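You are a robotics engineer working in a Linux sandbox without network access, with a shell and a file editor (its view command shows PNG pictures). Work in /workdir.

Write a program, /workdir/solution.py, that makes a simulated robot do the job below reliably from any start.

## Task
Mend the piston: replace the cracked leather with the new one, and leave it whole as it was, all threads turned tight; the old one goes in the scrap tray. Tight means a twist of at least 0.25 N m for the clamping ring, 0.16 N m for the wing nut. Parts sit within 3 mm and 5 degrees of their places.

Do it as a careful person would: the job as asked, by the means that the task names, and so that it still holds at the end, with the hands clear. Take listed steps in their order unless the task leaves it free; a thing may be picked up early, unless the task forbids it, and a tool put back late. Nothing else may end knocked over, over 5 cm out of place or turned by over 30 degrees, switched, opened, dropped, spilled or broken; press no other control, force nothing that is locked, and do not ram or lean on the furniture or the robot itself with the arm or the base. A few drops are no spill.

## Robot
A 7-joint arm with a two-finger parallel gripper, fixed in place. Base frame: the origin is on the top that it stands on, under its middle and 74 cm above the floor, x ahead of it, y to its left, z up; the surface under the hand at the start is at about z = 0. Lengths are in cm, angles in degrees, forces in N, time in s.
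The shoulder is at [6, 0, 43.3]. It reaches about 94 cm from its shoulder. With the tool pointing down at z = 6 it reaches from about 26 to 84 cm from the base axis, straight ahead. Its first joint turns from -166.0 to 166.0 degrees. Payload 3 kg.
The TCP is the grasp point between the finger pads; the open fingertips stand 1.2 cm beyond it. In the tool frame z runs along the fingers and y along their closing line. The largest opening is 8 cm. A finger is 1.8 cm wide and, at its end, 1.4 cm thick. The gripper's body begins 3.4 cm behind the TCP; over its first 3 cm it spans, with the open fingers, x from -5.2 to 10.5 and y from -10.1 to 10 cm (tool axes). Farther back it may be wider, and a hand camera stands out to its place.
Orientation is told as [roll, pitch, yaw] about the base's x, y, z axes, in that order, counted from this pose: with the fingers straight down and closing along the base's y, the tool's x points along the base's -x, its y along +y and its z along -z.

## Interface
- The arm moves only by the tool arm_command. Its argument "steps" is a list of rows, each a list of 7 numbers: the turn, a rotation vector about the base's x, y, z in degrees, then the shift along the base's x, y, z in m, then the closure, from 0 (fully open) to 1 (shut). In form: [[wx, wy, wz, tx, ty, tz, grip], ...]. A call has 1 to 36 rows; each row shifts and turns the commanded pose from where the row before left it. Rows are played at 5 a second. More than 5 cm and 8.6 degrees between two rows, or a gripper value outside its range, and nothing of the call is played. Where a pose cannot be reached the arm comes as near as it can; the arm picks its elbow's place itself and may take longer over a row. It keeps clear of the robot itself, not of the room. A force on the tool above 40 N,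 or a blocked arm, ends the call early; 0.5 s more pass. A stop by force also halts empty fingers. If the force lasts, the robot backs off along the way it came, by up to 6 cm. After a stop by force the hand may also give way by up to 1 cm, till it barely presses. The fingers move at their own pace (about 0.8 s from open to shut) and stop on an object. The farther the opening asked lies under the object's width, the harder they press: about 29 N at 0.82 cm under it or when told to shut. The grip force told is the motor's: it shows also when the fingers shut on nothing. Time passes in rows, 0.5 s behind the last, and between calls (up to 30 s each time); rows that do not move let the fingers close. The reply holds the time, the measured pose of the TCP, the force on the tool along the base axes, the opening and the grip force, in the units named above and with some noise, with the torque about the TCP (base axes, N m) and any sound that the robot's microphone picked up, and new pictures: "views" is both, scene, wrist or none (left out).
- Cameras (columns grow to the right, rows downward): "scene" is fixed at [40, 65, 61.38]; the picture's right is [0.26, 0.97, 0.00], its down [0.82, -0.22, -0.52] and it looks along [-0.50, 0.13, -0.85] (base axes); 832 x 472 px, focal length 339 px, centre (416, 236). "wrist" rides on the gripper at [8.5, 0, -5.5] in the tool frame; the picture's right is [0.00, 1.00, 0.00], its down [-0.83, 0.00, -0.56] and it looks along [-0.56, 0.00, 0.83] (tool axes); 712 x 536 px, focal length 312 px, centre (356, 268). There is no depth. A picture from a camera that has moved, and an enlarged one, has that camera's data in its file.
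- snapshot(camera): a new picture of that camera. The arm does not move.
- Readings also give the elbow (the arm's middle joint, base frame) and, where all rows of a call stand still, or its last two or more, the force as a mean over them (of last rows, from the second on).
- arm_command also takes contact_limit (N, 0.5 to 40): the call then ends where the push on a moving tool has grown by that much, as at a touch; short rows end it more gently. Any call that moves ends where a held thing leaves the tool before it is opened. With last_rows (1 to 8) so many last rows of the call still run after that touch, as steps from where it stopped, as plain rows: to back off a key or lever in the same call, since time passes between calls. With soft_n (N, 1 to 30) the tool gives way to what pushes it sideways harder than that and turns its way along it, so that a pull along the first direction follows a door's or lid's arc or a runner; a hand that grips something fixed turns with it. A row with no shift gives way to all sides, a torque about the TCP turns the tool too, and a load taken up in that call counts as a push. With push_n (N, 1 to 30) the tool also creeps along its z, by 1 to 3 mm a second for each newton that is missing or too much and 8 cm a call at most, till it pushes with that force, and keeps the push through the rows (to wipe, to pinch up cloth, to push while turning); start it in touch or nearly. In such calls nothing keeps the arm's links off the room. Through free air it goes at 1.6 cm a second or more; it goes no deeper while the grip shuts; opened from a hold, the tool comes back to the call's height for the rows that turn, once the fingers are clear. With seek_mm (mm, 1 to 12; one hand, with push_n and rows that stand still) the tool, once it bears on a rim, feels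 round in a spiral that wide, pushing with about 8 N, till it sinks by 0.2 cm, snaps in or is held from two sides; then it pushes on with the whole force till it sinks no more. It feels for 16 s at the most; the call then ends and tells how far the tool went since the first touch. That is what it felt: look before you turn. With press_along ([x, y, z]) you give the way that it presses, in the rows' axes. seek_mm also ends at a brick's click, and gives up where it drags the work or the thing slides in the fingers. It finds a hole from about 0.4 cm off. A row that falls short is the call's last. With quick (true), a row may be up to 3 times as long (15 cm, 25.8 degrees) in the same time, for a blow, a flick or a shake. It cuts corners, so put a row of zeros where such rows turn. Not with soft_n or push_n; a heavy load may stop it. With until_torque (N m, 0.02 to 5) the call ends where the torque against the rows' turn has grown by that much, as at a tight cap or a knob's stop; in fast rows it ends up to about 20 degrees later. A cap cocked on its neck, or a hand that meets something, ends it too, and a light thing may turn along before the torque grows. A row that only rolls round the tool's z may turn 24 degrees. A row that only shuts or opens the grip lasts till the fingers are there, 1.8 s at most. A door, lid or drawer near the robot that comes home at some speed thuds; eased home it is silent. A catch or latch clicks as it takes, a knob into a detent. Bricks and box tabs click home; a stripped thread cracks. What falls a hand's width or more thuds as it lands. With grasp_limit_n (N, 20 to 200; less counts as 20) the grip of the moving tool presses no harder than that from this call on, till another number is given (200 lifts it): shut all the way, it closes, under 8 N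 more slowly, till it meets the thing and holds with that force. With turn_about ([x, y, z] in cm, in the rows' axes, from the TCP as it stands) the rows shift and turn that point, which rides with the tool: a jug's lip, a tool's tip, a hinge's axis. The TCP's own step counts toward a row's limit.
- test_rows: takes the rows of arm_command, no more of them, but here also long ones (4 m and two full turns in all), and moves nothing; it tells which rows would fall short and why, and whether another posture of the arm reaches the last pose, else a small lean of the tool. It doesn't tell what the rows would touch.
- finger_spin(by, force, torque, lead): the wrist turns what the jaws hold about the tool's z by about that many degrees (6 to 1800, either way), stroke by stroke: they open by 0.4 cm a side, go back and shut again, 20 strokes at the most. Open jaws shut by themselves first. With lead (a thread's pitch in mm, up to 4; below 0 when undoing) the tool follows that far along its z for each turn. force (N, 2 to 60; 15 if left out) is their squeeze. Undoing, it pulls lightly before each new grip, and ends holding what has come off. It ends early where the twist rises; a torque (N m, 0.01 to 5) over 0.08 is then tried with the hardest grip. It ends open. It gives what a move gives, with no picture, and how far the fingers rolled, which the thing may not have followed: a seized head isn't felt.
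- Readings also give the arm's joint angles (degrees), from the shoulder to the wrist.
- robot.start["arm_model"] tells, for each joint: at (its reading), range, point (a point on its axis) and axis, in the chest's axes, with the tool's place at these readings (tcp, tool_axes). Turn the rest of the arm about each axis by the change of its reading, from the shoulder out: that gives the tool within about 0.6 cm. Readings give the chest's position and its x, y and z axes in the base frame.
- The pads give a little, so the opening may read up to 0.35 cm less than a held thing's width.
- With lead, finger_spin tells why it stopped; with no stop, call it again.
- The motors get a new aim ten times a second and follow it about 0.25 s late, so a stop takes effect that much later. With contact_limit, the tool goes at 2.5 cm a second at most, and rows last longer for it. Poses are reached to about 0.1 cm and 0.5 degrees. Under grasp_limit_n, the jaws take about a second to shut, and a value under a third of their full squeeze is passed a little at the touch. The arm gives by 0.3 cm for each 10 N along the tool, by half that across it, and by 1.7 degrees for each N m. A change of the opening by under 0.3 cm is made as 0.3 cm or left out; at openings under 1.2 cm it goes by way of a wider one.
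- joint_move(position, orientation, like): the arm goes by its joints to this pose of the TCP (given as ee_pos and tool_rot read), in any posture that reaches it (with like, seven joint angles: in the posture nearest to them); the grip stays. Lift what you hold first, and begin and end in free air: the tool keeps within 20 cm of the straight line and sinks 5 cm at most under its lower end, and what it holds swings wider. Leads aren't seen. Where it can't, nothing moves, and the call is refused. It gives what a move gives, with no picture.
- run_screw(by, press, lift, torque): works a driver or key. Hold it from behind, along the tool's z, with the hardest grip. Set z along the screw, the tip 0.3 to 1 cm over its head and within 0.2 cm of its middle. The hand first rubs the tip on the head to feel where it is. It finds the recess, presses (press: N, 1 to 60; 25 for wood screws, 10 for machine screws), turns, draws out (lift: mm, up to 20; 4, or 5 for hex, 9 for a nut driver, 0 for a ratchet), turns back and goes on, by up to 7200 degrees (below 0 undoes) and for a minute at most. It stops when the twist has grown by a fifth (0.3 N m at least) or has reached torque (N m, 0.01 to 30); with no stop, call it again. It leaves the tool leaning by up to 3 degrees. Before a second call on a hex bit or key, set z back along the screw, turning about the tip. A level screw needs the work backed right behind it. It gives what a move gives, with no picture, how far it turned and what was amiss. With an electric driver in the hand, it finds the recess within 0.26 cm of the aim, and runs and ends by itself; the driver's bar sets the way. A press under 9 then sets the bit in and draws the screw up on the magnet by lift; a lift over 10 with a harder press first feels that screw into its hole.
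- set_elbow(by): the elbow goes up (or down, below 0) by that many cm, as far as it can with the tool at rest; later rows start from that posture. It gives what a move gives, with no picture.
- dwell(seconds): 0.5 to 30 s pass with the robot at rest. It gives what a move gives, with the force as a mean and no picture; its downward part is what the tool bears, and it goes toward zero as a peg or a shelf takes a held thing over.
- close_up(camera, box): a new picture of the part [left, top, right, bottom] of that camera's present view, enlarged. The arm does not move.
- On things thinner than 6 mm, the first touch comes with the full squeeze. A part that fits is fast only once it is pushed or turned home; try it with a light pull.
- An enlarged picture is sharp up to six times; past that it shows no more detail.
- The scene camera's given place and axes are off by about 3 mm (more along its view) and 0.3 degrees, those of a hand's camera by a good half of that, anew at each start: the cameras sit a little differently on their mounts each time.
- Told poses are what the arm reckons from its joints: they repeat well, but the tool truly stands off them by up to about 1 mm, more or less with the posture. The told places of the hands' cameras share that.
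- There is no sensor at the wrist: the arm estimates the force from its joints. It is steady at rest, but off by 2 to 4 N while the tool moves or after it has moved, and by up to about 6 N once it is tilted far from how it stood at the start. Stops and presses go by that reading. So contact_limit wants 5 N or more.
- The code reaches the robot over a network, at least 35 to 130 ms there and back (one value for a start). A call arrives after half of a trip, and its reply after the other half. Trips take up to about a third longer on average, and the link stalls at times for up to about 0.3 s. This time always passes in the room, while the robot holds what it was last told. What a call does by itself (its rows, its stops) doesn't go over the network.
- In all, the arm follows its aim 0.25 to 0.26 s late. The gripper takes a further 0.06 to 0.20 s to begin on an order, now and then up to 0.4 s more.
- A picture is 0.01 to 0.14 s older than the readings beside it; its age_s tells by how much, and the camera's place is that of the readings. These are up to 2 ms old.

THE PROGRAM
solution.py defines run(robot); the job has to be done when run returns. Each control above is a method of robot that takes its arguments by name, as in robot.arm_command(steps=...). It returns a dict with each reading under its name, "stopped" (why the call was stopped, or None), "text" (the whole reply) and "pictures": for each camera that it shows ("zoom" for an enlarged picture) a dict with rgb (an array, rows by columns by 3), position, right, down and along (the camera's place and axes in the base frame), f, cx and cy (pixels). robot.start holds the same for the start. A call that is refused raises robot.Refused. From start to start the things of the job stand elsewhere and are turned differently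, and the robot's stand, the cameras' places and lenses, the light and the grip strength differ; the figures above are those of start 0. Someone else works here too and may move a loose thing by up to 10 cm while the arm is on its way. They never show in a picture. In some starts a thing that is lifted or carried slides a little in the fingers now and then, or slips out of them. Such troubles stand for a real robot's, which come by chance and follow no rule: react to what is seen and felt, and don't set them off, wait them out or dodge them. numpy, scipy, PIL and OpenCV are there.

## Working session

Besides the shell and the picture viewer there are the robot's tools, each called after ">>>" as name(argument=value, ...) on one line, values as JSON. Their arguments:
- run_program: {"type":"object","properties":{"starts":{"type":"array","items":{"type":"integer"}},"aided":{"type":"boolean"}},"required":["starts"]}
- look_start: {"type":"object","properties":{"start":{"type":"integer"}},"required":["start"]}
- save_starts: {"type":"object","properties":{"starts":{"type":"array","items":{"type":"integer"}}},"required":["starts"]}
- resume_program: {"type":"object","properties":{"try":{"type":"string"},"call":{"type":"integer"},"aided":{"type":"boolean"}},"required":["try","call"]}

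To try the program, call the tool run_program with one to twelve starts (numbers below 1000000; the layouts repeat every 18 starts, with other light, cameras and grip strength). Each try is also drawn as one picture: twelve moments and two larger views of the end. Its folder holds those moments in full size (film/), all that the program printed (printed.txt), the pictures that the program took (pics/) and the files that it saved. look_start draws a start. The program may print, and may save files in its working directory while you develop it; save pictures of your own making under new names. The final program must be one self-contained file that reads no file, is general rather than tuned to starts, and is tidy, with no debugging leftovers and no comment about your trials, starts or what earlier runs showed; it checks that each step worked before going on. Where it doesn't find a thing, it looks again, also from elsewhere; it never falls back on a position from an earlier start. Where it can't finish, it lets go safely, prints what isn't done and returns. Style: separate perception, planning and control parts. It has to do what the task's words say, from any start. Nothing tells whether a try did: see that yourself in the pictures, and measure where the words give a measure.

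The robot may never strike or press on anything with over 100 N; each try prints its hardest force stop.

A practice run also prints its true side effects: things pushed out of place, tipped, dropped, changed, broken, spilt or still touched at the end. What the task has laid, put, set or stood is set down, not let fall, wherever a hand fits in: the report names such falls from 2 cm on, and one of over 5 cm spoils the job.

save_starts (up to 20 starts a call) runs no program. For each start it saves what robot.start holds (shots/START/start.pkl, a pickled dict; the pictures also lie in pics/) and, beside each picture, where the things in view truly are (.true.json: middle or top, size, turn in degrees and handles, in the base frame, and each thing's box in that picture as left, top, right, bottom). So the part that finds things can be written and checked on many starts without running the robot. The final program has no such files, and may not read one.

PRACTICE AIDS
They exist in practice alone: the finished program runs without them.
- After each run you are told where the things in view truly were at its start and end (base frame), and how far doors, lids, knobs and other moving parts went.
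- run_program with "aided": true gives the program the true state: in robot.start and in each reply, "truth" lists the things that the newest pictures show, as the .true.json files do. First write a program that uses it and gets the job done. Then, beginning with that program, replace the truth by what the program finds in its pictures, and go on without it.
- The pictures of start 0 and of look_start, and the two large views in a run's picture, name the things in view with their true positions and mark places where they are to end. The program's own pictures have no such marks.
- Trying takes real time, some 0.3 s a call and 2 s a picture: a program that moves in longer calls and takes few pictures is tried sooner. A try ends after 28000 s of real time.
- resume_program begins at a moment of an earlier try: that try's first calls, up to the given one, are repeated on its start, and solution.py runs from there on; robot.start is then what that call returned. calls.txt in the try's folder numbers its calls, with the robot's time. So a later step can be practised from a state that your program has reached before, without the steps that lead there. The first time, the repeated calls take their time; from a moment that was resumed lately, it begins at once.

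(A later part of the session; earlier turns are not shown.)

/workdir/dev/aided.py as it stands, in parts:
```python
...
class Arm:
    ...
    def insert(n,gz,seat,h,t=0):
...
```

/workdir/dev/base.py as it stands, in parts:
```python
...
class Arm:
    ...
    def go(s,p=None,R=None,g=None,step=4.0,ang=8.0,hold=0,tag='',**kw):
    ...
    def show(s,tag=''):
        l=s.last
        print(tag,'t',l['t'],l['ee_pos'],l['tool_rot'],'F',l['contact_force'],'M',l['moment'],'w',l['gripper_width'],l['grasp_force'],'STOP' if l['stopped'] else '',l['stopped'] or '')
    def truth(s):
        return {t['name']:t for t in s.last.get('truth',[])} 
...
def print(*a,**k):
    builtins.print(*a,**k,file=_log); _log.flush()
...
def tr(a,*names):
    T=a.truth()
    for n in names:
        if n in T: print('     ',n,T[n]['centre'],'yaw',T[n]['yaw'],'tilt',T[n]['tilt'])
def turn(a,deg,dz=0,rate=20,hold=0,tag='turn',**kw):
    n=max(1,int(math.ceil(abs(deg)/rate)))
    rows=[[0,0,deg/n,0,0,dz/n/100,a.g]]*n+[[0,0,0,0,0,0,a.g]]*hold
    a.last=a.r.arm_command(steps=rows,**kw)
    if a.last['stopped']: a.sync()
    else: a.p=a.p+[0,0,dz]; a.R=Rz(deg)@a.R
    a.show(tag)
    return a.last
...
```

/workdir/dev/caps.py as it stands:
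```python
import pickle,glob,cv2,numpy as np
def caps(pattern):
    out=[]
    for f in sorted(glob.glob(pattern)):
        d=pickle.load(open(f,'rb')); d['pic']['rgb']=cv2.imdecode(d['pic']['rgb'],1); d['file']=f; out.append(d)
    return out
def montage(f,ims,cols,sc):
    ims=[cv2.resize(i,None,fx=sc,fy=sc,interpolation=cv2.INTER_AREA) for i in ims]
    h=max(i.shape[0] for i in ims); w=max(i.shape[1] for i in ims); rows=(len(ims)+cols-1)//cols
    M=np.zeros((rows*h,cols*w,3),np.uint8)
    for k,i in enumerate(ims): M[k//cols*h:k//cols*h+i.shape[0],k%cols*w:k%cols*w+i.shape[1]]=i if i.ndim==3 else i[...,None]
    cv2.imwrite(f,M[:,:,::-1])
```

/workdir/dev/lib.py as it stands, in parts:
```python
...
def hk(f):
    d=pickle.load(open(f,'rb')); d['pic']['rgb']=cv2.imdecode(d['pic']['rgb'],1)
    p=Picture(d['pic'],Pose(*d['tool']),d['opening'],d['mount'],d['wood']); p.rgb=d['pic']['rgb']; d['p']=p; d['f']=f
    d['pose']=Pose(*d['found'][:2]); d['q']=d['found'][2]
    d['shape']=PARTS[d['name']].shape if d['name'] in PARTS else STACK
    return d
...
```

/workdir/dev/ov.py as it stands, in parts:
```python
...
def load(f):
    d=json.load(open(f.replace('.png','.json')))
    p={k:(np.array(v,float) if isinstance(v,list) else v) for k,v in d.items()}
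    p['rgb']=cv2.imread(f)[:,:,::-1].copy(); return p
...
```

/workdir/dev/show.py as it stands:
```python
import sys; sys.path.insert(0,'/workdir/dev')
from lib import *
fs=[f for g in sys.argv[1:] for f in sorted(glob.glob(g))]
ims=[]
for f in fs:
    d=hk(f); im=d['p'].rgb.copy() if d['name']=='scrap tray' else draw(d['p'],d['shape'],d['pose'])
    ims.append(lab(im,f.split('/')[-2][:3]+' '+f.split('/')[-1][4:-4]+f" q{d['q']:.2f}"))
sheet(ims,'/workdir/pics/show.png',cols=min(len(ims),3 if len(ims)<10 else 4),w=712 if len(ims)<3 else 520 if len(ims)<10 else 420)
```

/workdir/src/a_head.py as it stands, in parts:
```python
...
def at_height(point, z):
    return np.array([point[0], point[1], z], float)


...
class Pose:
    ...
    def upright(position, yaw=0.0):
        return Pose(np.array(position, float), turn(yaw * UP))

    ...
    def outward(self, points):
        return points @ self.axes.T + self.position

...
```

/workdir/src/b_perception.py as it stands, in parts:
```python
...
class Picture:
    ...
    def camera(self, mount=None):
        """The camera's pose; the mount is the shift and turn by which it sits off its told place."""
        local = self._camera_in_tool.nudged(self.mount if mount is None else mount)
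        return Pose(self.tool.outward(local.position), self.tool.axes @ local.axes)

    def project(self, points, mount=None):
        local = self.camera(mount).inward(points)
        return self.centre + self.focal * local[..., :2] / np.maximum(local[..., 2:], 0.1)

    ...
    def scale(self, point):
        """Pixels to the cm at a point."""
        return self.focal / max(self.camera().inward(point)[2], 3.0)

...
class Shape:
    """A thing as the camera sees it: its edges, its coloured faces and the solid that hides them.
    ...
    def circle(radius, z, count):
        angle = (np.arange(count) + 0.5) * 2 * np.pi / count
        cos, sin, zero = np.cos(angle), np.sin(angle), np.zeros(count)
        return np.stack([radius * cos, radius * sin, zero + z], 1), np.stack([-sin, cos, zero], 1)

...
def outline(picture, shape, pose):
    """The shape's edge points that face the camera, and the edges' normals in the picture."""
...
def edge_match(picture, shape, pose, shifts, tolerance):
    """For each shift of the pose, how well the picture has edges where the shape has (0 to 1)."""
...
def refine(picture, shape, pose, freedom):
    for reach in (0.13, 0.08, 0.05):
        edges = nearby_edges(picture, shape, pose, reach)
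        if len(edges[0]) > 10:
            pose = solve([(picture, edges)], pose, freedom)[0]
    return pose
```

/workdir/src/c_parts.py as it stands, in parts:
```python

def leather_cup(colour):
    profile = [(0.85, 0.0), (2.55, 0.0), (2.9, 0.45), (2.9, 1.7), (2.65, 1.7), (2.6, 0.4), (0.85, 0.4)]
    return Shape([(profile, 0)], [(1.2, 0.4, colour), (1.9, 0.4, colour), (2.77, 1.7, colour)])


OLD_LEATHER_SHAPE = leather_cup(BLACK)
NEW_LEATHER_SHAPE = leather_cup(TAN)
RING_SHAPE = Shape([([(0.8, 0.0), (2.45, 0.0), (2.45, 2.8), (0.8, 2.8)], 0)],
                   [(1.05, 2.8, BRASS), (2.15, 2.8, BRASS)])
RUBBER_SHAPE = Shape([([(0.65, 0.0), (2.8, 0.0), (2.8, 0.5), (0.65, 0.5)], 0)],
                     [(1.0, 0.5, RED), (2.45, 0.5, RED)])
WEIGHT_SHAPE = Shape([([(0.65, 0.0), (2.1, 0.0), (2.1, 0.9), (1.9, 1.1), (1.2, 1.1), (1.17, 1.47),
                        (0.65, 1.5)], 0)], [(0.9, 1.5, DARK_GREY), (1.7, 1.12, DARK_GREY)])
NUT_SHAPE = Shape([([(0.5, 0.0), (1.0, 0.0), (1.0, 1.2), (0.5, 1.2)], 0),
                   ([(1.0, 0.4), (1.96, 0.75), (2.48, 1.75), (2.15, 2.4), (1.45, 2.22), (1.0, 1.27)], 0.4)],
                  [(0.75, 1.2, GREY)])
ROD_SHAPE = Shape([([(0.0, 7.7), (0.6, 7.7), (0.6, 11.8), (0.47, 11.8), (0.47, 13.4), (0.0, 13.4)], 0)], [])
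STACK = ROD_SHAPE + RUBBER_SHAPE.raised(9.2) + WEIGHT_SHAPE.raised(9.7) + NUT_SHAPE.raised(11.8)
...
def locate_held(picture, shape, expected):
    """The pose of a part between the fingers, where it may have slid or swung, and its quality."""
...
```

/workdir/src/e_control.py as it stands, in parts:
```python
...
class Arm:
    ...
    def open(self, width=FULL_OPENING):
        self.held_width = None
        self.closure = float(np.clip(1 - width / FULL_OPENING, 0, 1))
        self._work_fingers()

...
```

```bash
cd /workdir; cat runs/022_start1/log.txt | cut -c1-200; cat > dev/e17.py <<'E'
def probe(robot,a,N,deg,op):
    a.last=robot.arm_command(steps=[[0,0,0,0,0,0,1]]); y0=a.truth()[N]['yaw']; Z=a.last['moment'][2]
    a.last=robot.arm_command(steps=[[0,0,deg,0,0,0,1]]); A=a.last; y1=a.truth()[N]['yaw']
    a.last=robot.arm_command(steps=[[0,0,0,0,0,0,op]]); B=a.last; T=a.truth()[N]
    print(f"deg {deg} hand {A['tool_rot'][2]} -> {B['tool_rot'][2]} part {y0} {y1} {T['yaw']} z {T['centre'][2]} w {A['gripper_width']} Z {Z} A {A['moment'][2]} B {B['moment'][2]} diff {A['moment'][2]-B['moment'][2]:.2f}",A['stopped'] or '',[x for x in A['text'].split('\n') if 'sound' in x or 'crack' in x] or '')
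def run(robot):
    a=Arm(robot); a.g=1; N='clamping ring'
    a.go(g=1); turn(a,-26,0,rate=8); tr(a,N); a.go(g=0.25); turn(a,90,0,rate=8); a.go(g=1); turn(a,-90,0,rate=8);  tr(a,N)
    a.go(g=0.25); turn(a,90,0,rate=8); a.go(g=1); turn(a,-90,0,rate=8);  tr(a,N)
    a.go(g=0.25); turn(a,90,0,rate=8); a.go(g=1)
    for i in range(9):
        r=turn(a,-10,0,rate=3,until_torque=0.45); tr(a,N)
E
cat dev/base.py dev/e17.py > solution.py; grep -n "screw_down<fit" runs/020_start1/log.txt | head -24 | cut -c1-200; awk '($1>=398 && $1<=406)' runs/020_start2/log.txt | cut -c1-220
```

```text
 t 1040.4 [57.04, 12.96, 13.35] [0.2, 0.0, -179.5] F [-0.5, -0.7, 0.6] M [-0.26, -0.09, -0.05] w 1.92 37.9  
turn t 1042.5 [56.99, 12.97, 13.3] [0.1, 0.0, 20.5] F [-2.2, -1.9, -0.2] M [-0.15, -0.22, 0.2] w 1.92 37.7  
      wing nut [57.0, 13.0, 13.0] yaw 20.0 tilt 0
 t 1043.5 [57.02, 13.08, 13.3] [0.1, 0.0, 20.5] F [-1.0, 0.6, -0.9] M [-0.1, -0.22, 0.08] w 3.22 0.0  
deg -2 hand 18.9 -> 18.9 part 20.0 19.0 19.0 z 13.0 w 1.92 Z 0.06 A 0.19 B 0.04 diff 0.15  
deg -2 hand 16.8 -> 16.3 part 19.0 17.0 17.0 z 13.0 w 1.92 Z 0.07 A 0.23 B 0.08 diff 0.15  
deg -2 hand 14.8 -> 14.3 part 17.0 15.0 15.0 z 13.0 w 1.92 Z 0.07 A 0.26 B 0.06 diff 0.20  
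deg -2 hand 13.0 -> 12.3 part 15.0 14.0 14.0 z 13.0 w 1.92 Z 0.13 A 0.34 B 0.08 diff 0.26  
deg -2 hand 10.8 -> 10.8 part 14.0 12.0 12.0 z 13.0 w 1.95 Z 0.1 A 0.34 B 0.11 diff 0.23  
deg -2 hand 9.1 -> 8.6 part 12.0 11.0 11.0 z 13.0 w 1.95 Z 0.12 A 0.32 B 0.13 diff 0.19  
deg -2 hand 7.1 -> 6.6 part 11.0 9.0 9.0 z 13.0 w 1.95 Z 0.16 A 0.39 B 0.12 diff 0.27  
deg -2 hand 5.0 -> 4.5 part 9.0 8.0 8.0 z 13.0 w 1.95 Z 0.11 A 0.35 B 0.07 diff 0.28  
deg -2 hand 3.1 -> 2.6 part 8.0 6.0 6.0 z 13.0 w 1.95 Z 0.11 A 0.3 B 0.04 diff 0.26  
deg -2 hand 1.0 -> 1.1 part 6.0 5.0 5.0 z 13.0 w 1.95 Z 0.08 A 0.34 B 0.07 diff 0.27  
deg -2 hand -1.0 -> -1.5 part 5.0 3.0 3.0 z 13.0 w 1.95 Z 0.09 A 0.4 B 0.11 diff 0.29  
deg -2 hand -3.0 -> -3.5 part 3.0 1.0 1.0 z 13.0 w 1.95 Z 0.15 A 0.33 B 0.08 diff 0.25  
deg -2 hand -4.9 -> -5.4 part 1.0 1.0 1.0 z 13.0 w 1.95 Z 0.1 A 0.4 B 0.07 diff 0.33  
deg -2 hand -7.0 -> -7.5 part 1.0 1.0 1.0 z 13.0 w 1.98 Z 0.07 A 0.42 B 0.05 diff 0.37  
deg -2 hand -8.9 -> -9.4 part 1.0 1.0 1.0 z 13.0 w 1.98 Z 0.07 A 0.36 B 0.09 diff 0.27  
deg -4 hand -13.0 -> -13.5 part 1.0 1.0 1.0 z 13.0 w 2.01 Z 0.08 A 0.3 B 0.02 diff 0.28  
deg -4 hand -17.2 -> -17.1 part 1.0 1.0 1.0 z 13.0 w 2.01 Z 0.07 A 0.23 B 0.04 diff 0.19  
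deg -4 hand -21.2 -> -21.8 part 1.0 1.0 1.0 z 13.0 w 2.01 Z 0.05 A 0.15 B 0.06 diff 0.09  
deg 2 hand -20.2 -> -19.7 part 1.0 1.0 1.0 z 13.0 w 2.01 Z 0.08 A -0.14 B 0.03 diff -0.17  
deg 2 hand -18.0 -> -17.5 part 1.0 1.0 1.0 z 13.0 w 2.01 Z 0.03 A -0.19 B 0.04 diff -0.23  
deg 2 hand -15.9 -> -15.4 part 1.0 1.0 1.0 z 13.0 w 2.01 Z 0.01 A -0.12 B -0.02 diff -0.10  
deg 2 hand -13.7 -> -13.7 part 1.0 1.0 1.0 z 13.0 w 2.01 Z -0.02 A -0.16 B -0.02 diff -0.14  
deg 2 hand -11.7 -> -11.7 part 1.0 1.0 1.0 z 13.0 w 2.01 Z 0.01 A -0.09 B -0.02 diff -0.07  
deg 2 hand -9.7 -> -9.7 part 1.0 1.0 1.0 z 13.0 w 1.98 Z 0.02 A -0.03 B 0.02 diff -0.05  
deg 2 hand -7.7 -> -7.7 part 1.0 1.0 1.0 z 13.0 w 1.98 Z 0.04 A -0.05 B -0.01 diff -0.04  
deg 2 hand -5.7 -> -5.7 part 1.0 1.0 1.0 z 13.0 w 1.95 Z 0.02 A -0.06 B -0.05 diff -0.01  
deg 2 hand -3.6 -> -3.6 part 1.0 1.0 1.0 z 13.0 w 1.95 Z 0.07 A -0.01 B -0.03 diff 0.02  
deg 2 hand -1.8 -> -1.8 part 1.0 1.0 1.0 z 13.0 w 1.95 Z -0.03 A -0.03 B 0.05 diff -0.08  
332:327 screw_down<fit<_attempt t 602.3 [57.03, 12.73, 9.84] [-0.1, 40.0, -9.9] F [-2.8, 6.6, -3.8] Mz 0.39 w 4.8 held [-0.45, -0.05, 0.72] z9.0 y6.0 t1 
333:328 comes_up<screw_down<fit t 603.3 [57.0, 12.76, 10.27] [-0.2, 40.0, -9.9] F [-3.4, 6.0, -3.6] Mz 0.34 w 4.8 held [-0.48, 0.02, 0.73] z9.4 y6.0 t1 
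360:353 screw_down<fit<_attempt t 658.7 [57.15, 12.95, 9.46] [-0.4, 39.3, -10.1] F [-3.5, 0.0, 0.4] Mz 0.34 w 4.77 held [-0.42, 0.03, 0.76] z8.6 y5.0 t0 
361:354 comes_up<screw_down<fit t 659.7 [57.15, 12.95, 9.46] [-0.4, 39.3, -10.1] F [4.0, 0.3, -12.5] Mz 0.34 w 4.77 held [-0.42, 0.03, 0.76] z8.6 y5.0 t0 
362:355 comes_up<screw_down<fit t 660.7 [57.15, 12.95, 9.46] [-0.3, 39.3, -10.1] F [-1.3, -0.8, -0.6] Mz 0.31 w 4.77 held [-0.42, 0.03, 0.76] z8.6 y5.0 t0 
366:359 screw_down<fit<_attempt t 671.8 [57.19, 12.94, 9.58] [0.1, 39.9, -9.7] F [-0.5, 0.2, -0.6] Mz 0.35 w 4.77 held [-0.54, 0.03, 0.96] z8.5 y-85.0 t0 
370:363 screw_down<fit<_attempt t 682.0 [57.16, 12.94, 9.52] [0.2, 40.1, -9.8] F [0.9, 4.8, -0.8] Mz 0.5 w 4.77 held [-0.53, 0.03, 0.89] z8.5 y-175.0 t0 
374:367 screw_down<fit<_attempt t 691.5 [57.2, 12.96, 9.59] [-0.2, 40.0, -10.2] F [-0.8, -1.2, -0.9] Mz 0.32 w 4.77 held [-0.61, 0.01, 1.04] z8.4 y95.0 t0 
378:371 screw_down<fit<_attempt t 702.7 [57.16, 12.99, 9.58] [-0.2, 39.8, -0.7] F [-3.2, 1.8, -0.8] Mz 0.4 w 4.77 held [-0.63, 0.01, 1.01] z8.4 y14.0 t0 in row 13: the torque grew by the amount asked;
379:372 tighten<screw_down<fit t 703.7 [57.16, 12.99, 9.58] [-0.1, 39.8, -1.4] F [-3.3, 3.8, -0.9] Mz 0.51 w 4.77 held [-0.63, 0.01, 1.01] z8.4 y13.0 t0 
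380:373 tighten<screw_down<fit t 704.7 [57.16, 12.99, 9.57] [-0.1, 39.8, -2.3] F [-3.3, 4.7, -0.9] Mz 0.45 w 4.77 held [-0.63, 0.01, 1.0] z8.4 y12.0 t0 
381:374 tighten<screw_down<fit t 705.7 [57.16, 12.99, 9.57] [-0.1, 39.8, -3.3] F [-3.5, 4.9, -1.0] Mz 0.48 w 4.77 held [-0.63, 0.0, 1.0] z8.4 y11.0 t0 
382:375 tighten<screw_down<fit t 706.7 [57.16, 12.98, 9.57] [-0.1, 39.8, -4.2] F [-3.8, 5.8, -1.2] Mz 0.51 w 4.77 held [-0.63, 0.01, 1.0] z8.4 y10.0 t0 
383:376 tighten<screw_down<fit t 707.7 [57.16, 12.98, 9.57] [0.0, 39.8, -5.2] F [-3.9, 6.0, -0.8] Mz 0.5 w 4.77 held [-0.63, 0.01, 1.0] z8.4 y9.0 t0 
384:377 tighten<screw_down<fit t 708.7 [57.16, 12.98, 9.57] [0.0, 39.8, -6.2] F [-4.2, 6.1, -0.6] Mz 0.51 w 4.77 held [-0.63, 0.0, 1.0] z8.4 y8.0 t0 
385:378 tighten<screw_down<fit t 709.7 [57.16, 12.98, 9.57] [0.0, 39.8, -7.1] F [-4.3, 6.1, -1.1] Mz 0.51 w 4.77 held [-0.63, 0.0, 1.0] z8.4 y7.0 t0 
386:379 tighten<screw_down<fit t 710.7 [57.16, 12.97, 9.57] [0.0, 39.8, -8.4] F [-4.2, 6.0, -1.1] Mz 0.51 w 4.77 held [-0.62, 0.01, 1.0] z8.4 y6.0 t0 
387:380 tighten<screw_down<fit t 711.7 [57.16, 12.97, 9.57] [0.0, 39.8, -9.4] F [-4.3, 5.7, -1.2] Mz 0.51 w 4.77 held [-0.62, 0.0, 1.0] z8.4 y5.0 t0 
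388:381 tighten<screw_down<fit t 712.7 [57.16, 12.97, 9.57] [0.0, 39.8, -10.3] F [-3.5, 5.9, -1.2] Mz 0.5 w 4.77 held [-0.62, 0.0, 1.0] z8.4 y4.0 t0 
389:382 tighten<screw_down<fit t 713.7 [57.16, 12.97, 9.57] [0.1, 39.8, -11.2] F [-3.5, 5.8, -0.9] Mz 0.46 w 4.77 held [-0.69, -0.0, 1.08] z8.3 y3.0 t0 
390:383 tighten<screw_down<fit t 714.7 [57.16, 12.97, 9.57] [0.1, 39.8, -12.2] F [-3.5, 5.8, -0.4] Mz 0.45 w 4.77 held [-0.69, -0.01, 1.08] z8.3 y2.0 t0 
391:384 tighten<screw_down<fit t 715.8 [57.16, 12.96, 9.57] [0.1, 39.8, -13.2] F [-3.4, 5.7, -0.1] Mz 0.46 w 4.77 held [-0.69, 0.0, 1.08] z8.3 y1.0 t0 
392:385 tighten<screw_down<fit t 716.8 [57.16, 12.96, 9.57] [0.1, 39.7, -14.2] F [-3.4, 5.9, 0.1] Mz 0.45 w 4.77 held [-0.68, -0.0, 1.08] z8.3 y0.0 t0 
393:386 tighten<screw_down<fit t 717.8 [57.15, 12.96, 9.57] [0.1, 39.7, -15.2] F [-3.2, 5.9, 0.4] Mz 0.46 w 4.77 held [-0.69, -0.0, 1.08] z8.3 y-1.0 t0 
398 open<regrip<screw_down t 768.0 [41.84, 23.14, 9.72] [0.0, 40.5, -25.1] F [-2.0, -0.2, 2.2] Mz -0.15 w 6.61  
399 move_freely<regrip<screw_down t 771.1 [42.1, 23.2, 9.66] [0.0, 40.1, 63.6] F [-1.2, 0.3, 1.2] Mz 0.03 w 6.61  
400 grip<close_on<regrip t 772.8 [42.12, 23.18, 9.66] [-0.1, 40.0, 63.5] F [-1.0, -0.2, 1.8] Mz -0.05 w 4.93 held [-1.03, 0.03, 1.56] z7.8 y65.0 t0 
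401 screw_down<fit<_attempt t 775.1 [42.25, 23.23, 9.68] [0.1, 39.9, 49.5] F [-1.6, -1.2, 0.4] Mz -0.24 w 4.78 held [-0.95, 0.04, 1.66] z7.8 y65.0 t0 in row 8: the torque grew by the amount asked; the commanded p
402 tighten<screw_down<fit t 776.1 [42.25, 23.22, 9.68] [0.2, 39.9, 49.5] F [-2.8, 0.1, -0.2] Mz 0.56 w 4.78 held [-0.95, 0.04, 1.65] z7.8 y65.0 t0 
403 tighten<screw_down<fit t 777.0 [42.25, 23.23, 9.68] [0.2, 40.0, 48.9] F [-3.1, -0.1, 0.0] Mz 0.77 w 4.78 held [-0.95, 0.03, 1.66] z7.8 y65.0 t0 
404 tighten<screw_down<fit t 778.0 [42.26, 23.23, 9.68] [0.2, 40.0, 48.6] F [-3.2, 0.1, -0.3] Mz 0.71 w 4.78 held [-0.94, 0.04, 1.66] z7.8 y65.0 t0 
405 open<fit<_attempt t 778.9 [42.28, 23.21, 9.67] [0.2, 40.0, 47.1] F [-3.3, -0.6, -0.5] Mz 0.04 w 6.58  
406 rise<rise_clear<fit t 782.6 [42.26, 23.25, 17.02] [0.3, 40.0, 47.1] F [-1.4, 0.2, 1.7] Mz -0.03 w 6.58  
```

```bash
cd /workdir; for d in runs/020* runs/021* runs/022*; do echo $d; ls -l --time-style=full-iso $d | awk '{print $7,$9}' | sort | sed -n '2p;$p' | cut -c1-80; done; ls -l --time-style=full-iso dev/e15.py dev/e16.py src/c_parts.py | awk '{print $7,$9}'; python3 dev/show.py 'runs/020_start[12]/cap*held_ring*' 'runs/020_start[12]/cap*held_nut*' 'runs/020_start1/cap*held_weight*'
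```

```text
runs/020_start1
00:00:00.000000000 calls.txt
16:55:20.637243838 film
runs/020_start2
00:00:00.000000000 calls.txt
16:51:47.589233653 film
runs/020_start3
00:00:00.000000000 calls.txt
16:34:23.953183761 film
runs/021_start3
00:00:00.000000000 calls.txt
17:01:35.937261780 film
runs/022_start1
00:00:00.000000000 calls.txt
17:18:13.813309484 film
16:57:15.684408287 dev/e15.py
17:03:20.728676415 dev/e16.py
16:28:45.940522634 src/c_parts.py
```

View /workdir/pics/show.png

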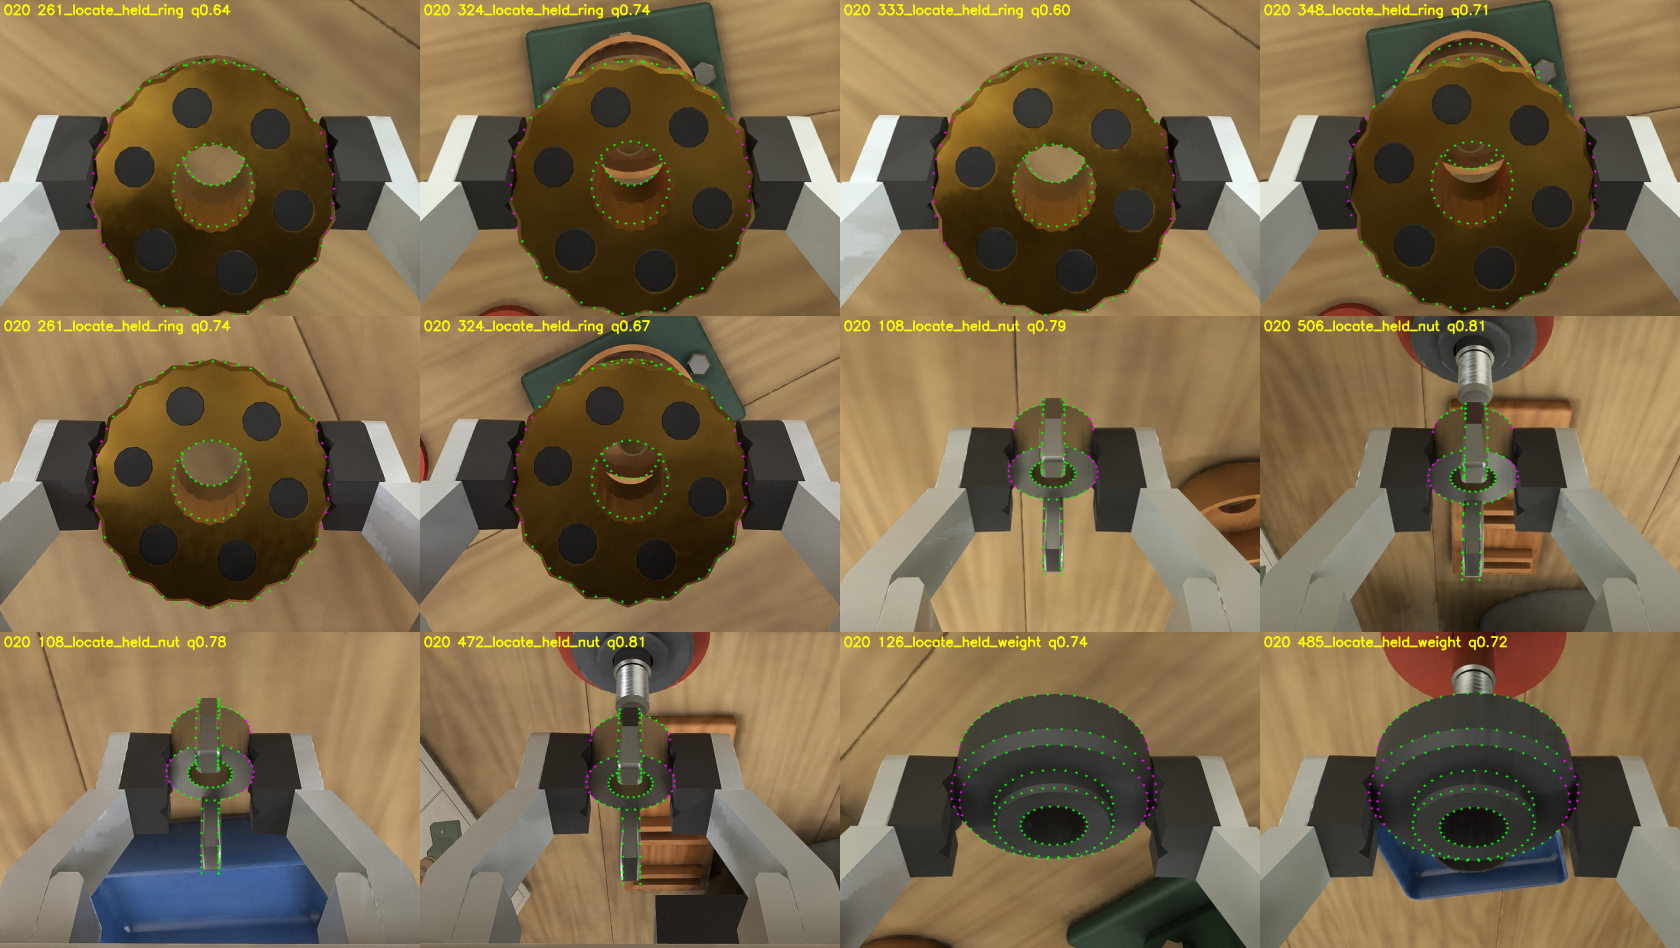

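```bash
cd /workdir; cat > /tmp/v.py <<'E'
import sys; sys.path.insert(0,'/workdir/dev')
from lib import *
def big(f,pose=None,k=2.6):
    d=hk(f); p=d['p']; pose=pose(d) if pose else d['pose']
    c=p.project(pose.outward(d['shape'].middle)); h=int(2.9*p.scale(pose.outward(d['shape'].middle)))
    M=np.array([[800/2/h,0,400-c[0]*800/2/h],[0,800/2/h,400-c[1]*800/2/h]])
    im=cv2.warpAffine(p.rgb,M,(800,800),flags=cv2.INTER_CUBIC); im=(255*(im/255)**0.7).astype(np.uint8)
    pts,n=outline(p,d['shape'],pose); px=p.project(pose.outward(pts))@M[:,:2].T+M[:,2]
    for u,v in px: cv2.circle(im,(int(u*8),int(v*8)),14,(0,255,0),-1,cv2.LINE_AA,3)
    print(f,pose.position,pose.yaw)
    return im
def nominal(d):
    a=d['args'][0]; return Pose(*a)
ims=[big('runs/020_start1/cap_506_locate_held_nut.pkl',nominal),big('runs/020_start1/cap_497_locate_nut.pkl'),big('runs/020_start1/cap_611_locate_on_rod_nut.pkl'),big('runs/020_start1/cap_315_locate_ring.pkl')]
cv2.imwrite('pics/show.png',np.vstack([np.hstack(ims[:2]),np.hstack(ims[2:])])[:,:,::-1])
E
python3 /tmp/v.py; python3 - <<'E'
import json,glob
for t in json.load(open(glob.glob('/workdir/shots/1/pics/*wrist.true.json')[0])): print(t) if isinstance(t,dict) else print(t)
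E
```

```text
runs/020_start1/cap_506_locate_held_nut.pkl [57.01 13.01 14.64] -179.16838978398022
runs/020_start1/cap_497_locate_nut.pkl [61.572 -3.482  0.   ] 0.7322037638277794
runs/020_start1/cap_611_locate_on_rod_nut.pkl [56.982 13.015 11.859] 1.0957276700818512
runs/020_start1/cap_315_locate_ring.pkl [ 54.021 -11.088   0.   ] 0.0
time_s
things
```

View /workdir/pics/show.png

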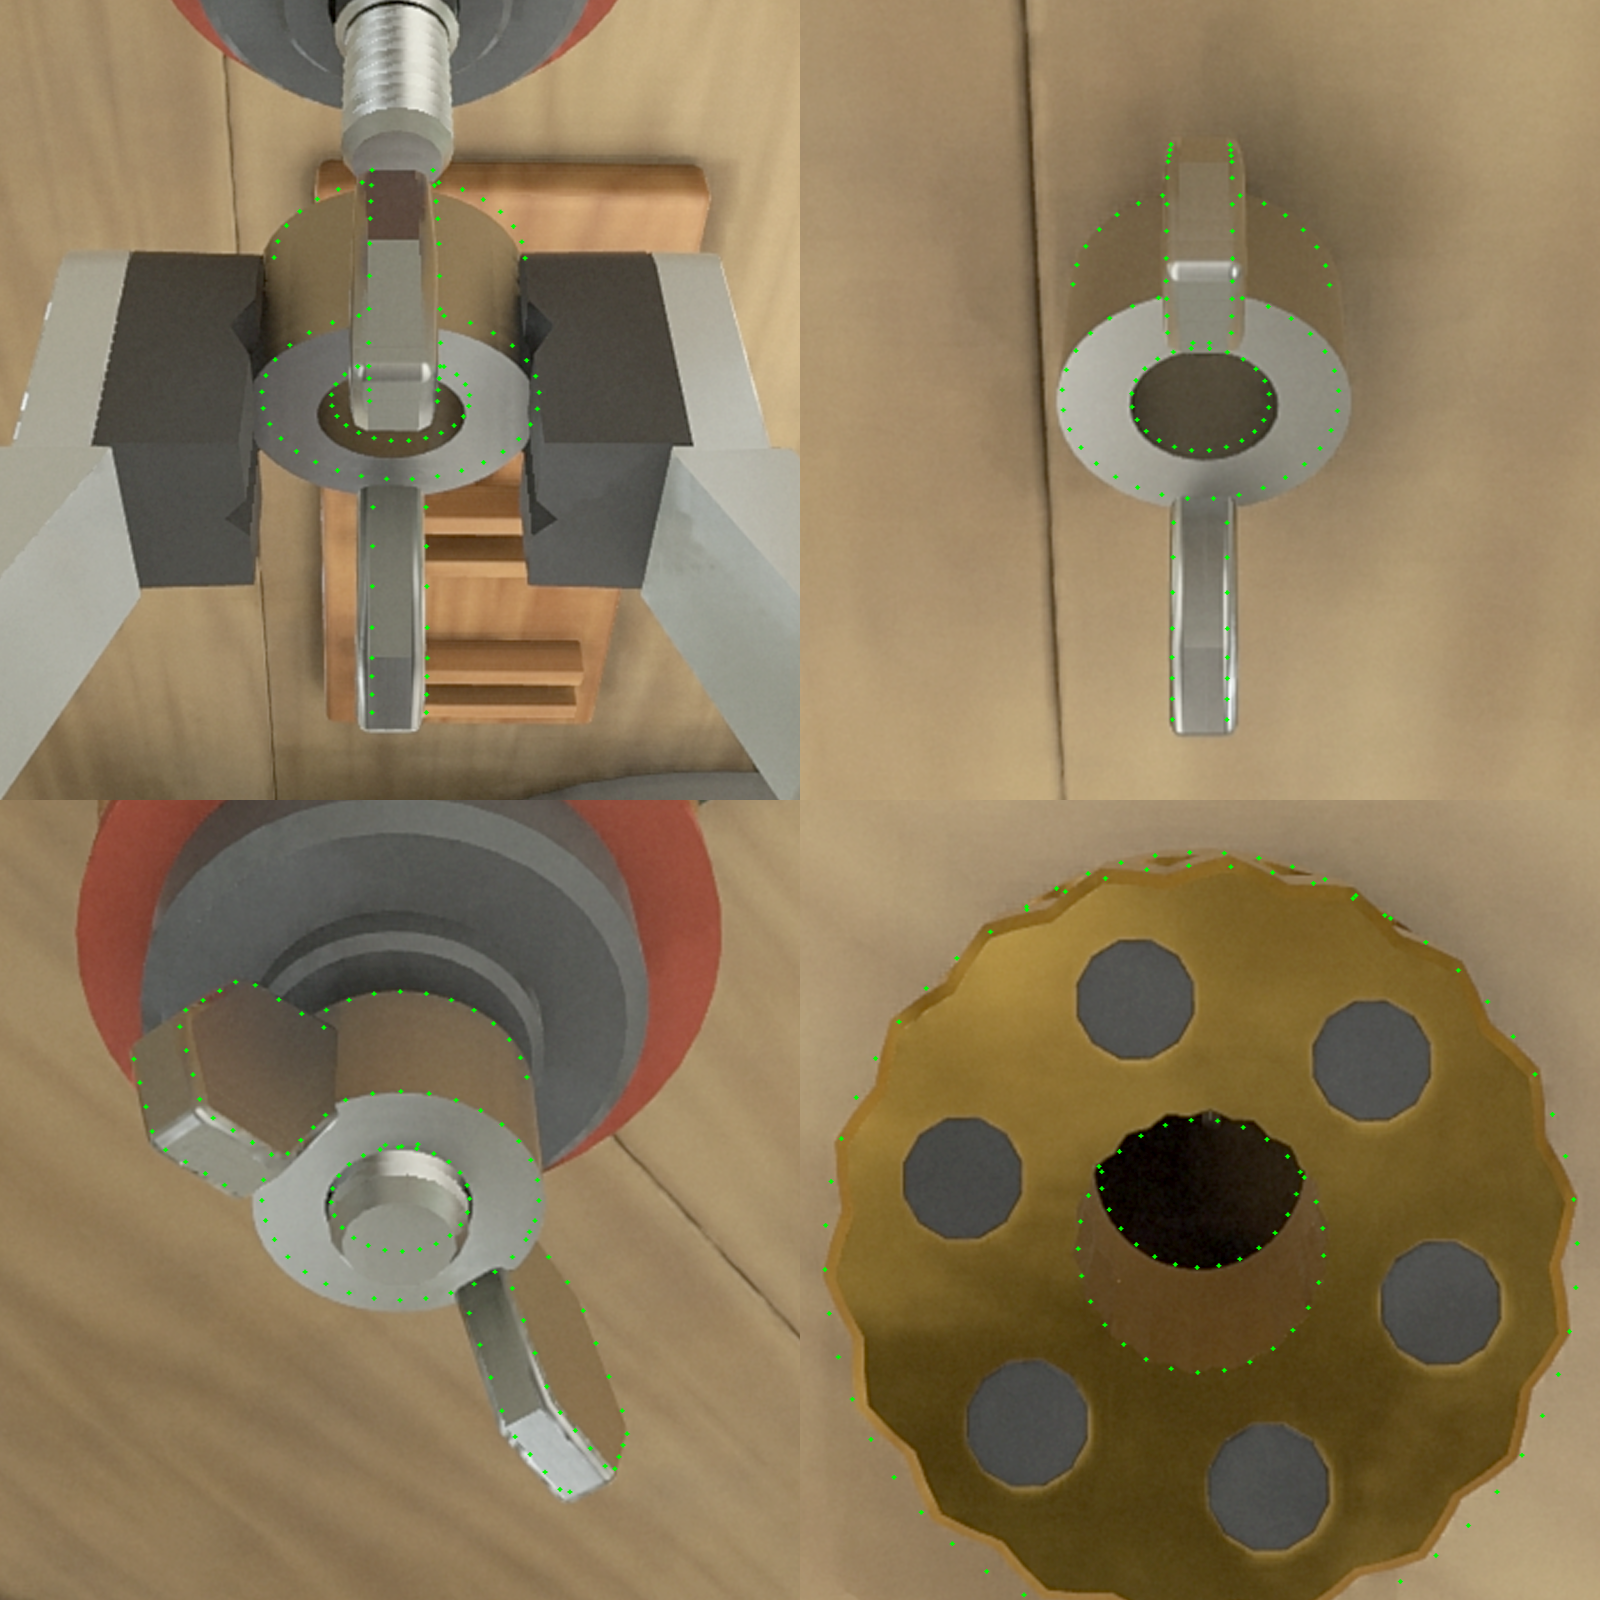

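```bash
cd /workdir; cat > /tmp/f.py <<'E'
import sys; sys.path.insert(0,'/workdir/dev')
from lib import *
def data(pats):
    out=[]
    for pat in pats:
        for f in sorted(glob.glob(pat)):
            d=hk(f)
            if d['q']<0.6 or d['p'].focal<500: continue
            pose=d['pose']
            if d['tag']=='locate_held':
                t=d['truth'][d['name']]; nom=Pose(*d['args'][0]); dz=d['piston'][2]
                z=t['centre'][2]-t['size'][2]/2+dz*0.5
                ray=pose.position-d['p'].camera().position
                pose=Pose.upright(pose.position+ray*(z-pose.position[2])/ray[2],pose.yaw)
            out.append((d['p'],pose,d['tag']))
    return out
def score(shape,D):
    s=[]
    for p,pose,tag in D:
        pose=refine(p,shape,pose,[.1,.1,0,0,0,3.*shape.winged])
        s.append(edge_match(p,shape,pose,np.zeros((1,3)),0.025)[0])
    return np.mean(s)
def fit(make,x,D,step=0.025):
    x=list(x); best=score(make(*x),D); print('start',best,len(D))
    for it in range(3):
        ch=False
        for i in range(len(x)):
            for sg in (1,-1):
                while True:
                    y=list(x); y[i]+=sg*step; s=score(make(*y),D)
                    if s>best+1e-3: best,x,ch=s,y,True
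                    else: break
        print(np.round(x,3),round(best,3))
        if not ch: break
D=data(['runs/020_start[12]/cap*nut.pkl'])
fit(lambda b,r,h,t:Shape([([(b,0),(r,0),(r,h),(b,h)],0),([(1.0, 0.4), (1.96, 0.75), (2.48, 1.75), (2.15, 2.4), (1.45, 2.22), (1.0, 1.27)],t)],[(0.75,1.2,GREY)]),[.525,1.05,1.2,.475],D)
D=data(['runs/020_start[12]/cap*ring.pkl'])
fit(lambda b,r,h,b2,r2:Shape([([(b2,0),(r2,0),(r,h),(b,h)],0)],[(1.05, 2.8, BRASS)]),[.825,2.4,2.8,.825,2.4],D)
D=data(['runs/020_start[12]/cap*weight.pkl'])
fit(lambda b,r,h1,r2,h2,r3,h3:Shape([([(b,0),(r,0),(r,h1),(r2,h2),(r3,h2),(r3-.03,h3-.03),(b,h3)],0)],[(1.05, 2.8, BRASS)]),[.65,2.1,.9,1.9,1.1,1.2,1.5],D)
D=data(['runs/020_start[12]/cap*rubber.pkl'])
fit(lambda b,r,h:Shape([([(b,0),(r,0),(r,h),(b,h)],0)],[(1.05, 2.8, BRASS)]),[.65,2.8,.5],D)
D=data(['runs/020_start[12]/cap*new.pkl'])
fit(lambda b,r1,h1,h,ri,rf,hf:Shape([([(b,0),(r1,0),(2.9,h1),(2.9,h),(ri,h),(rf,hf),(b,hf)],0)],[(1.05, 2.8, BRASS)]),[.85,2.55,.45,1.7,2.65,2.6,.4],D)
E
time python3 /tmp/f.py; python3 - <<'E'
import pickle
d=pickle.load(open('/workdir/runs/020_start1/cap_506_locate_held_nut.pkl','rb'))
for k,t in d['truth'].items(): print(k,t.get('size'),t.get('centre'))
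E
```

```text
start 0.585009684076391 13
[0.525 1.05  1.225 0.475] 0.592
[0.525 1.05  1.225 0.475] 0.592
start 0.54552807765432 13
[0.825 2.35  2.8   0.85  2.45 ] 0.573
[0.825 2.35  2.8   0.85  2.45 ] 0.573
start 0.4388496973159535 10
[0.675 2.125 0.9   1.925 1.1   1.225 1.5  ] 0.457
[0.675 2.125 0.875 1.925 1.1   1.225 1.5  ] 0.458
[0.675 2.125 0.875 1.925 1.1   1.225 1.5  ] 0.458
start 0.6561968346785849 10
[0.675 2.825 0.5  ] 0.674
[0.675 2.825 0.5  ] 0.674
start 0.5221674744301048 6
[0.85  2.55  0.45  1.75  2.65  2.55  0.425] 0.567
[0.85  2.55  0.45  1.75  2.65  2.55  0.425] 0.567
new leather [5.8, 5.7, 1.7] [57.0, 13.0, 6.9]
valve rubber [5.6, 5.3, 0.5] [57.0, 13.0, 9.6]
valve weight [4.2, 4.0, 1.5] [57.0, 13.0, 10.6]
clamping ring [5.0, 5.0, 2.8] [57.0, 13.0, 7.9]
wing nut [5.0, 2.0, 2.4] [57.0, 13.0, 15.8]
cracked leather [5.8, 5.7, 1.7] [82.5, 13.5, 1.3]
pist scrap [12.4, 10.4] None
leaflet [42.0, 19.3, 26.5] [23.5, 42.8, 13.3]
scrap tray [13.0, 11.0, 2.5] [82.3, 13.6, 1.3]
pump barrel [10.0, 10.0, 22.0] [87.0, 46.0, 11.0]
parts rest [26.0, 9.0, 2.2] [30.0, 10.0, 1.1]
real	0m23.868s
user	0m23.711s
sys	0m0.316s
```

```bash
cd /workdir; python3 - <<'E'
p='src/c_parts.py'; s=open(p).read()
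a=s.index('def leather_cup'); b=s.index('ROD_SHAPE =')
s=s[:a]+'''def leather_cup(colour):
    profile = [(0.85, 0.0), (2.55, 0.0), (2.9, 0.45), (2.9, 1.74), (2.65, 1.74), (2.55, 0.42), (0.85, 0.42)]
    return Shape([(profile, 0)], [(1.2, 0.42, colour), (1.9, 0.42, colour), (2.77, 1.74, colour)])


OLD_LEATHER_SHAPE = leather_cup(BLACK)
NEW_LEATHER_SHAPE = leather_cup(TAN)
RING_SHAPE = Shape([([(0.85, 0.0), (2.44, 0.0), (2.38, 2.8), (0.83, 2.8)], 0)],
                   [(1.05, 2.8, BRASS), (2.15, 2.8, BRASS)])
RUBBER_SHAPE = Shape([([(0.67, 0.0), (2.82, 0.0), (2.82, 0.5), (0.67, 0.5)], 0)],
                     [(1.0, 0.5, RED), (2.45, 0.5, RED)])
WEIGHT_SHAPE = Shape([([(0.67, 0.0), (2.12, 0.0), (2.12, 0.88), (1.92, 1.1), (1.22, 1.1), (1.19, 1.47),
                        (0.67, 1.5)], 0)], [(0.9, 1.5, DARK_GREY), (1.7, 1.12, DARK_GREY)])
NUT_SHAPE = Shape([([(0.53, 0.0), (1.05, 0.0), (1.05, 1.22), (0.53, 1.22)], 0),
                   ([(1.0, 0.4), (1.96, 0.75), (2.48, 1.75), (2.15, 2.4), (1.45, 2.22), (1.0, 1.27)], 0.48)],
                  [(0.78, 1.22, GREY)])
'''+s[b:]
open(p,'w').write(s)
E
cat > dev/t4.py <<'E'
import sys; sys.path.insert(0,'/workdir/dev')
from lib import *
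import re
for f in [f for g in sys.argv[1:] for f in sorted(glob.glob(g))]:
    d=hk(f); t=d['truth'][d['name']]; nom=Pose(*d['args'][0])
    pt=[v for k,v in d['truth'].items()]
    off=d['piston']-at_height(np.round(d['piston']*2)/2,0)
    pose,q=locate_held(d['p'],d['shape'],nom)
    true=np.array(t['centre'])+off; R=turn(nom.yaw*UP)
    h=UP*t['size'][2]/2
    print(f.split('/')[1][:3],f.split('_')[-4],d['name'][-7:].ljust(7),'q %.2f'%q,'err',(R.T@(pose.position+h-true)).round(2),'nominal err',(R.T@(nom.position+h-true)).round(2),'lean %.1f'%pose.lean,'true',t['tilt'])
E
python3 dev/t4.py 'runs/020_start[12]/cap*held*'
```

```text
020 108 ing nut q 0.79 err [ 0.05  0.01 -0.05] nominal err [0.08 0.   0.07] lean 0.3 true 0
020 126  weight q 0.74 err [ 0.07  0.06 -0.02] nominal err [-0.05 -0.01  0.07] lean 0.6 true 0
020 144  rubber q 0.86 err [ 0.08  0.02 -0.05] nominal err [-0.02 -0.06 -0.09] lean 0.4 true 0
020 261 ng ring q 0.65 err [ 0.11  0.01 -0.12] nominal err [ 0.07  0.07 -0.16] lean 0.4 true 0
020 303 leather q 0.80 err [ 0.07  0.03 -0.04] nominal err [ 0.01 -0.04 -0.03] lean 0.3 true 0
020 324 ng ring q 0.74 err [ 0.09 -0.02 -0.09] nominal err [-0.05 -0.06 -0.16] lean 0.6 true 0
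020 333 ng ring q 0.62 err [ 0.02 -0.02 -0.02] nominal err [ 0.02  0.03 -0.08] lean 1.0 true 1
020 348 ng ring q 0.75 err [ 0.11 -0.04 -0.1 ] nominal err [-0.02 -0.07 -0.12] lean 0.8 true 0
020 464  rubber q 0.87 err [ 0.17  0.05 -0.04] nominal err [ 0.15  0.03 -0.1 ] lean 0.6 true 0
020 485  weight q 0.73 err [ 0.09 -0.04  0.03] nominal err [ 0.18 -0.07 -0.07] lean 0.4 true 0
020 506 ing nut q 0.84 err [ 0.07 -0.06 -0.  ] nominal err [-0.03  0.01 -0.04] lean 0.1 true 0
020 108 ing nut q 0.80 err [ 0.04 -0.01 -0.01] nominal err [ 0.02 -0.07  0.1 ] lean 0.3 true 0
020 126  weight q 0.74 err [ 0.11 -0.05 -0.07] nominal err [ 0.02 -0.08 -0.04] lean 0.3 true 0
020 144  rubber q 0.87 err [ 0.08 -0.02 -0.04] nominal err [ 0.06 -0.08  0.13] lean 0.3 true 0
020 261 ng ring q 0.76 err [ 0.16 -0.02 -0.23] nominal err [ 0.11 -0.01 -0.14] lean 0.5 true 0
020 303 leather q 0.79 err [ 0.05 -0.02 -0.04] nominal err [ 0.03 -0.03 -0.17] lean 0.2 true 0
020 324 ng ring q 0.67 err [0.05 0.01 0.03] nominal err [ 0.    0.06 -0.06] lean 0.9 true 0
020 423  rubber q 0.87 err [ 0.13  0.06 -0.01] nominal err [ 0.03  0.04 -0.06] lean 0.3 true 0
020 444  weight q 0.74 err [0.06 0.03 0.02] nominal err [-0.01  0.02 -0.08] lean 0.5 true 0
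020 472 ing nut q 0.82 err [ 0.03 -0.04 -0.06] nominal err [ 0.06 -0.01 -0.17] lean 0.4 true 0
```

```bash
cd /workdir; cat dev/t1.py; time python3 dev/t1.py 2>&1 | cut -c1-220
```

```text
exec(open('/workdir/dev/lib.py').read())
import time,re
ims=[];M=[]
for s in range(12):
    C=caps(f'runs/018_start{s}/cap_*.pkl'); w=mk(C[0]).wood
    T=C[-1]['truth']; P=at_height(T['wing nut']['centre'],0); py=T['wing nut']['yaw']
    pics=[mk(d,wood=w) for d in C if 'cal' in d['tag']]
    t=time.time()
    p0=best_pose(pics[0],STACK,[Pose.upright(P+[0.3,-0.2,0],y) for y in range(0,180,6)],grid(span(0.8,0.1),span(0.8,0.1),[0]),0.08)
    ps=[refine(p,STACK,best_pose(p,STACK,[p0],grid(span(0.9,0.06),span(0.9,0.06),[0]),0.05),[.3,.3,.3,0,0,3]) for p in pics]
    pairs=[(p,nearby_edges(p,STACK,q,0.05)) for p,q in zip(pics,ps)]
    pose,mount=solve(pairs,p0,[1,1,ZF:=float(sys.argv[1]),0,0,5],[.2,.2,.2,.2,.2,.2])
    for p in pics: p.mount=mount
    L=[l for l in open(f'runs/018_start{s}/log.txt') if l.startswith('grip')]
    g=lambda l:[np.array(eval(x)) for x in re.findall(r'\[.*?\]',l)]
    a,b=g(L[2]),g(L[3]); y=direction(py+90); touch=(a[0]+0.015*(a[2]-b[2])-P)@y
    print(s,'fit',(pose.position-P),'y',round((pose.position-P)@y,3),'touch',round(touch,3),round(pose.yaw-py,1),'mount',mount,np.array([nearby_edges(p,STACK,pose,0.04)[3] for p in pics]).round(2),round(time.time()-t,1)); M.append(mount)
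    if s==3: ims=[draw(p,STACK,pose) for p in pics]
montage('pics/a.png',ims,3,0.9); print(np.mean(M,0),np.std(M,0))
Traceback (most recent call last):
  File "/workdir/dev/t1.py", line 12, in <module>
    pose,mount=solve(pairs,p0,[1,1,ZF:=float(sys.argv[1]),0,0,5],[.2,.2,.2,.2,.2,.2])
                                             ~~~~~~~~^^^
IndexError: list index out of range
real	0m1.440s
user	0m1.573s
sys	0m0.154s
```

```bash
cd /workdir; time python3 dev/t1.py 0.06 2>&1 | cut -c1-220
```

```text
0 fit [-0.166 -0.078 -0.015] y 0.062 touch -0.004 -0.5 mount [ 0.15   0.103 -0.061 -0.072 -0.363  0.059] [0.89 0.77 0.85 0.85 0.88 0.88] 0.9
1 fit [-0.032  0.023 -0.003] y 0.023 touch -0.031 0.0 mount [ 0.157 -0.017  0.124  0.093 -0.367 -0.203] [0.93 0.83 0.78 0.84 0.9  0.87] 1.0
2 fit [0.133 0.059 0.001] y 0.059 touch 0.098 -0.1 mount [ 0.019  0.016 -0.228 -0.088 -0.23   0.03 ] [0.9  0.81 0.86 0.81 0.87 0.86] 0.9
3 fit [-0.103 -0.032 -0.12 ] y -0.032 touch 0.003 -0.6 mount [-0.042  0.088  0.628  0.045 -0.094  0.349] [0.85 0.84 0.91 0.81 0.84 0.86] 1.0
4 fit [-0.094 -0.075 -0.022] y -0.075 touch -0.087 0.1 mount [-0.028  0.07   0.036  0.121 -0.464  0.066] [0.89 0.82 0.85 0.76 0.87 0.88] 1.0
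5 fit [ 0.085  0.016 -0.068] y 0.016 touch 0.02 0.0 mount [ 0.329 -0.085 -0.425 -0.176  0.009 -0.236] [0.91 0.9  0.81 0.85 0.84 0.85] 1.0
6 fit [0.058 0.017 0.063] y 0.017 touch -0.041 0.1 mount [ 0.32   0.028 -0.522  0.077  0.109 -0.231] [0.88 0.82 0.87 0.83 0.74 0.9 ] 1.0
7 fit [ 0.009 -0.091  0.017] y -0.091 touch -0.08 -0.3 mount [ 0.186  0.182 -0.023  0.104 -0.06   0.134] [0.95 0.86 0.85 0.86 0.91 0.88] 0.9
8 fit [-0.027 -0.086 -0.019] y -0.086 touch -0.05 -0.1 mount [ 0.198 -0.035 -0.02  -0.007 -0.408 -0.096] [0.9  0.86 0.85 0.86 0.92 0.92] 0.9
9 fit [ 0.006 -0.072 -0.079] y -0.072 touch -0.041 -0.0 mount [ 0.161  0.075 -0.303  0.037 -0.124  0.009] [0.88 0.81 0.88 0.86 0.88 0.68] 1.1
10 fit [0.069 0.046 0.037] y 0.046 touch -0.036 -0.2 mount [-0.03   0.029 -0.015 -0.097 -0.257  0.129] [0.89 0.81 0.82 0.8  0.84 0.85] 1.0
11 fit [-0.046 -0.064 -0.08 ] y -0.064 touch -0.023 0.2 mount [ 0.286 -0.045  0.11   0.068 -0.228 -0.139] [0.87 0.81 0.81 0.83 0.88 0.86] 0.9
[ 0.142  0.034 -0.058  0.009 -0.206 -0.011] [0.129 0.071 0.286 0.092 0.17  0.169]
real	0m13.674s
user	0m15.996s
sys	0m0.681s
```

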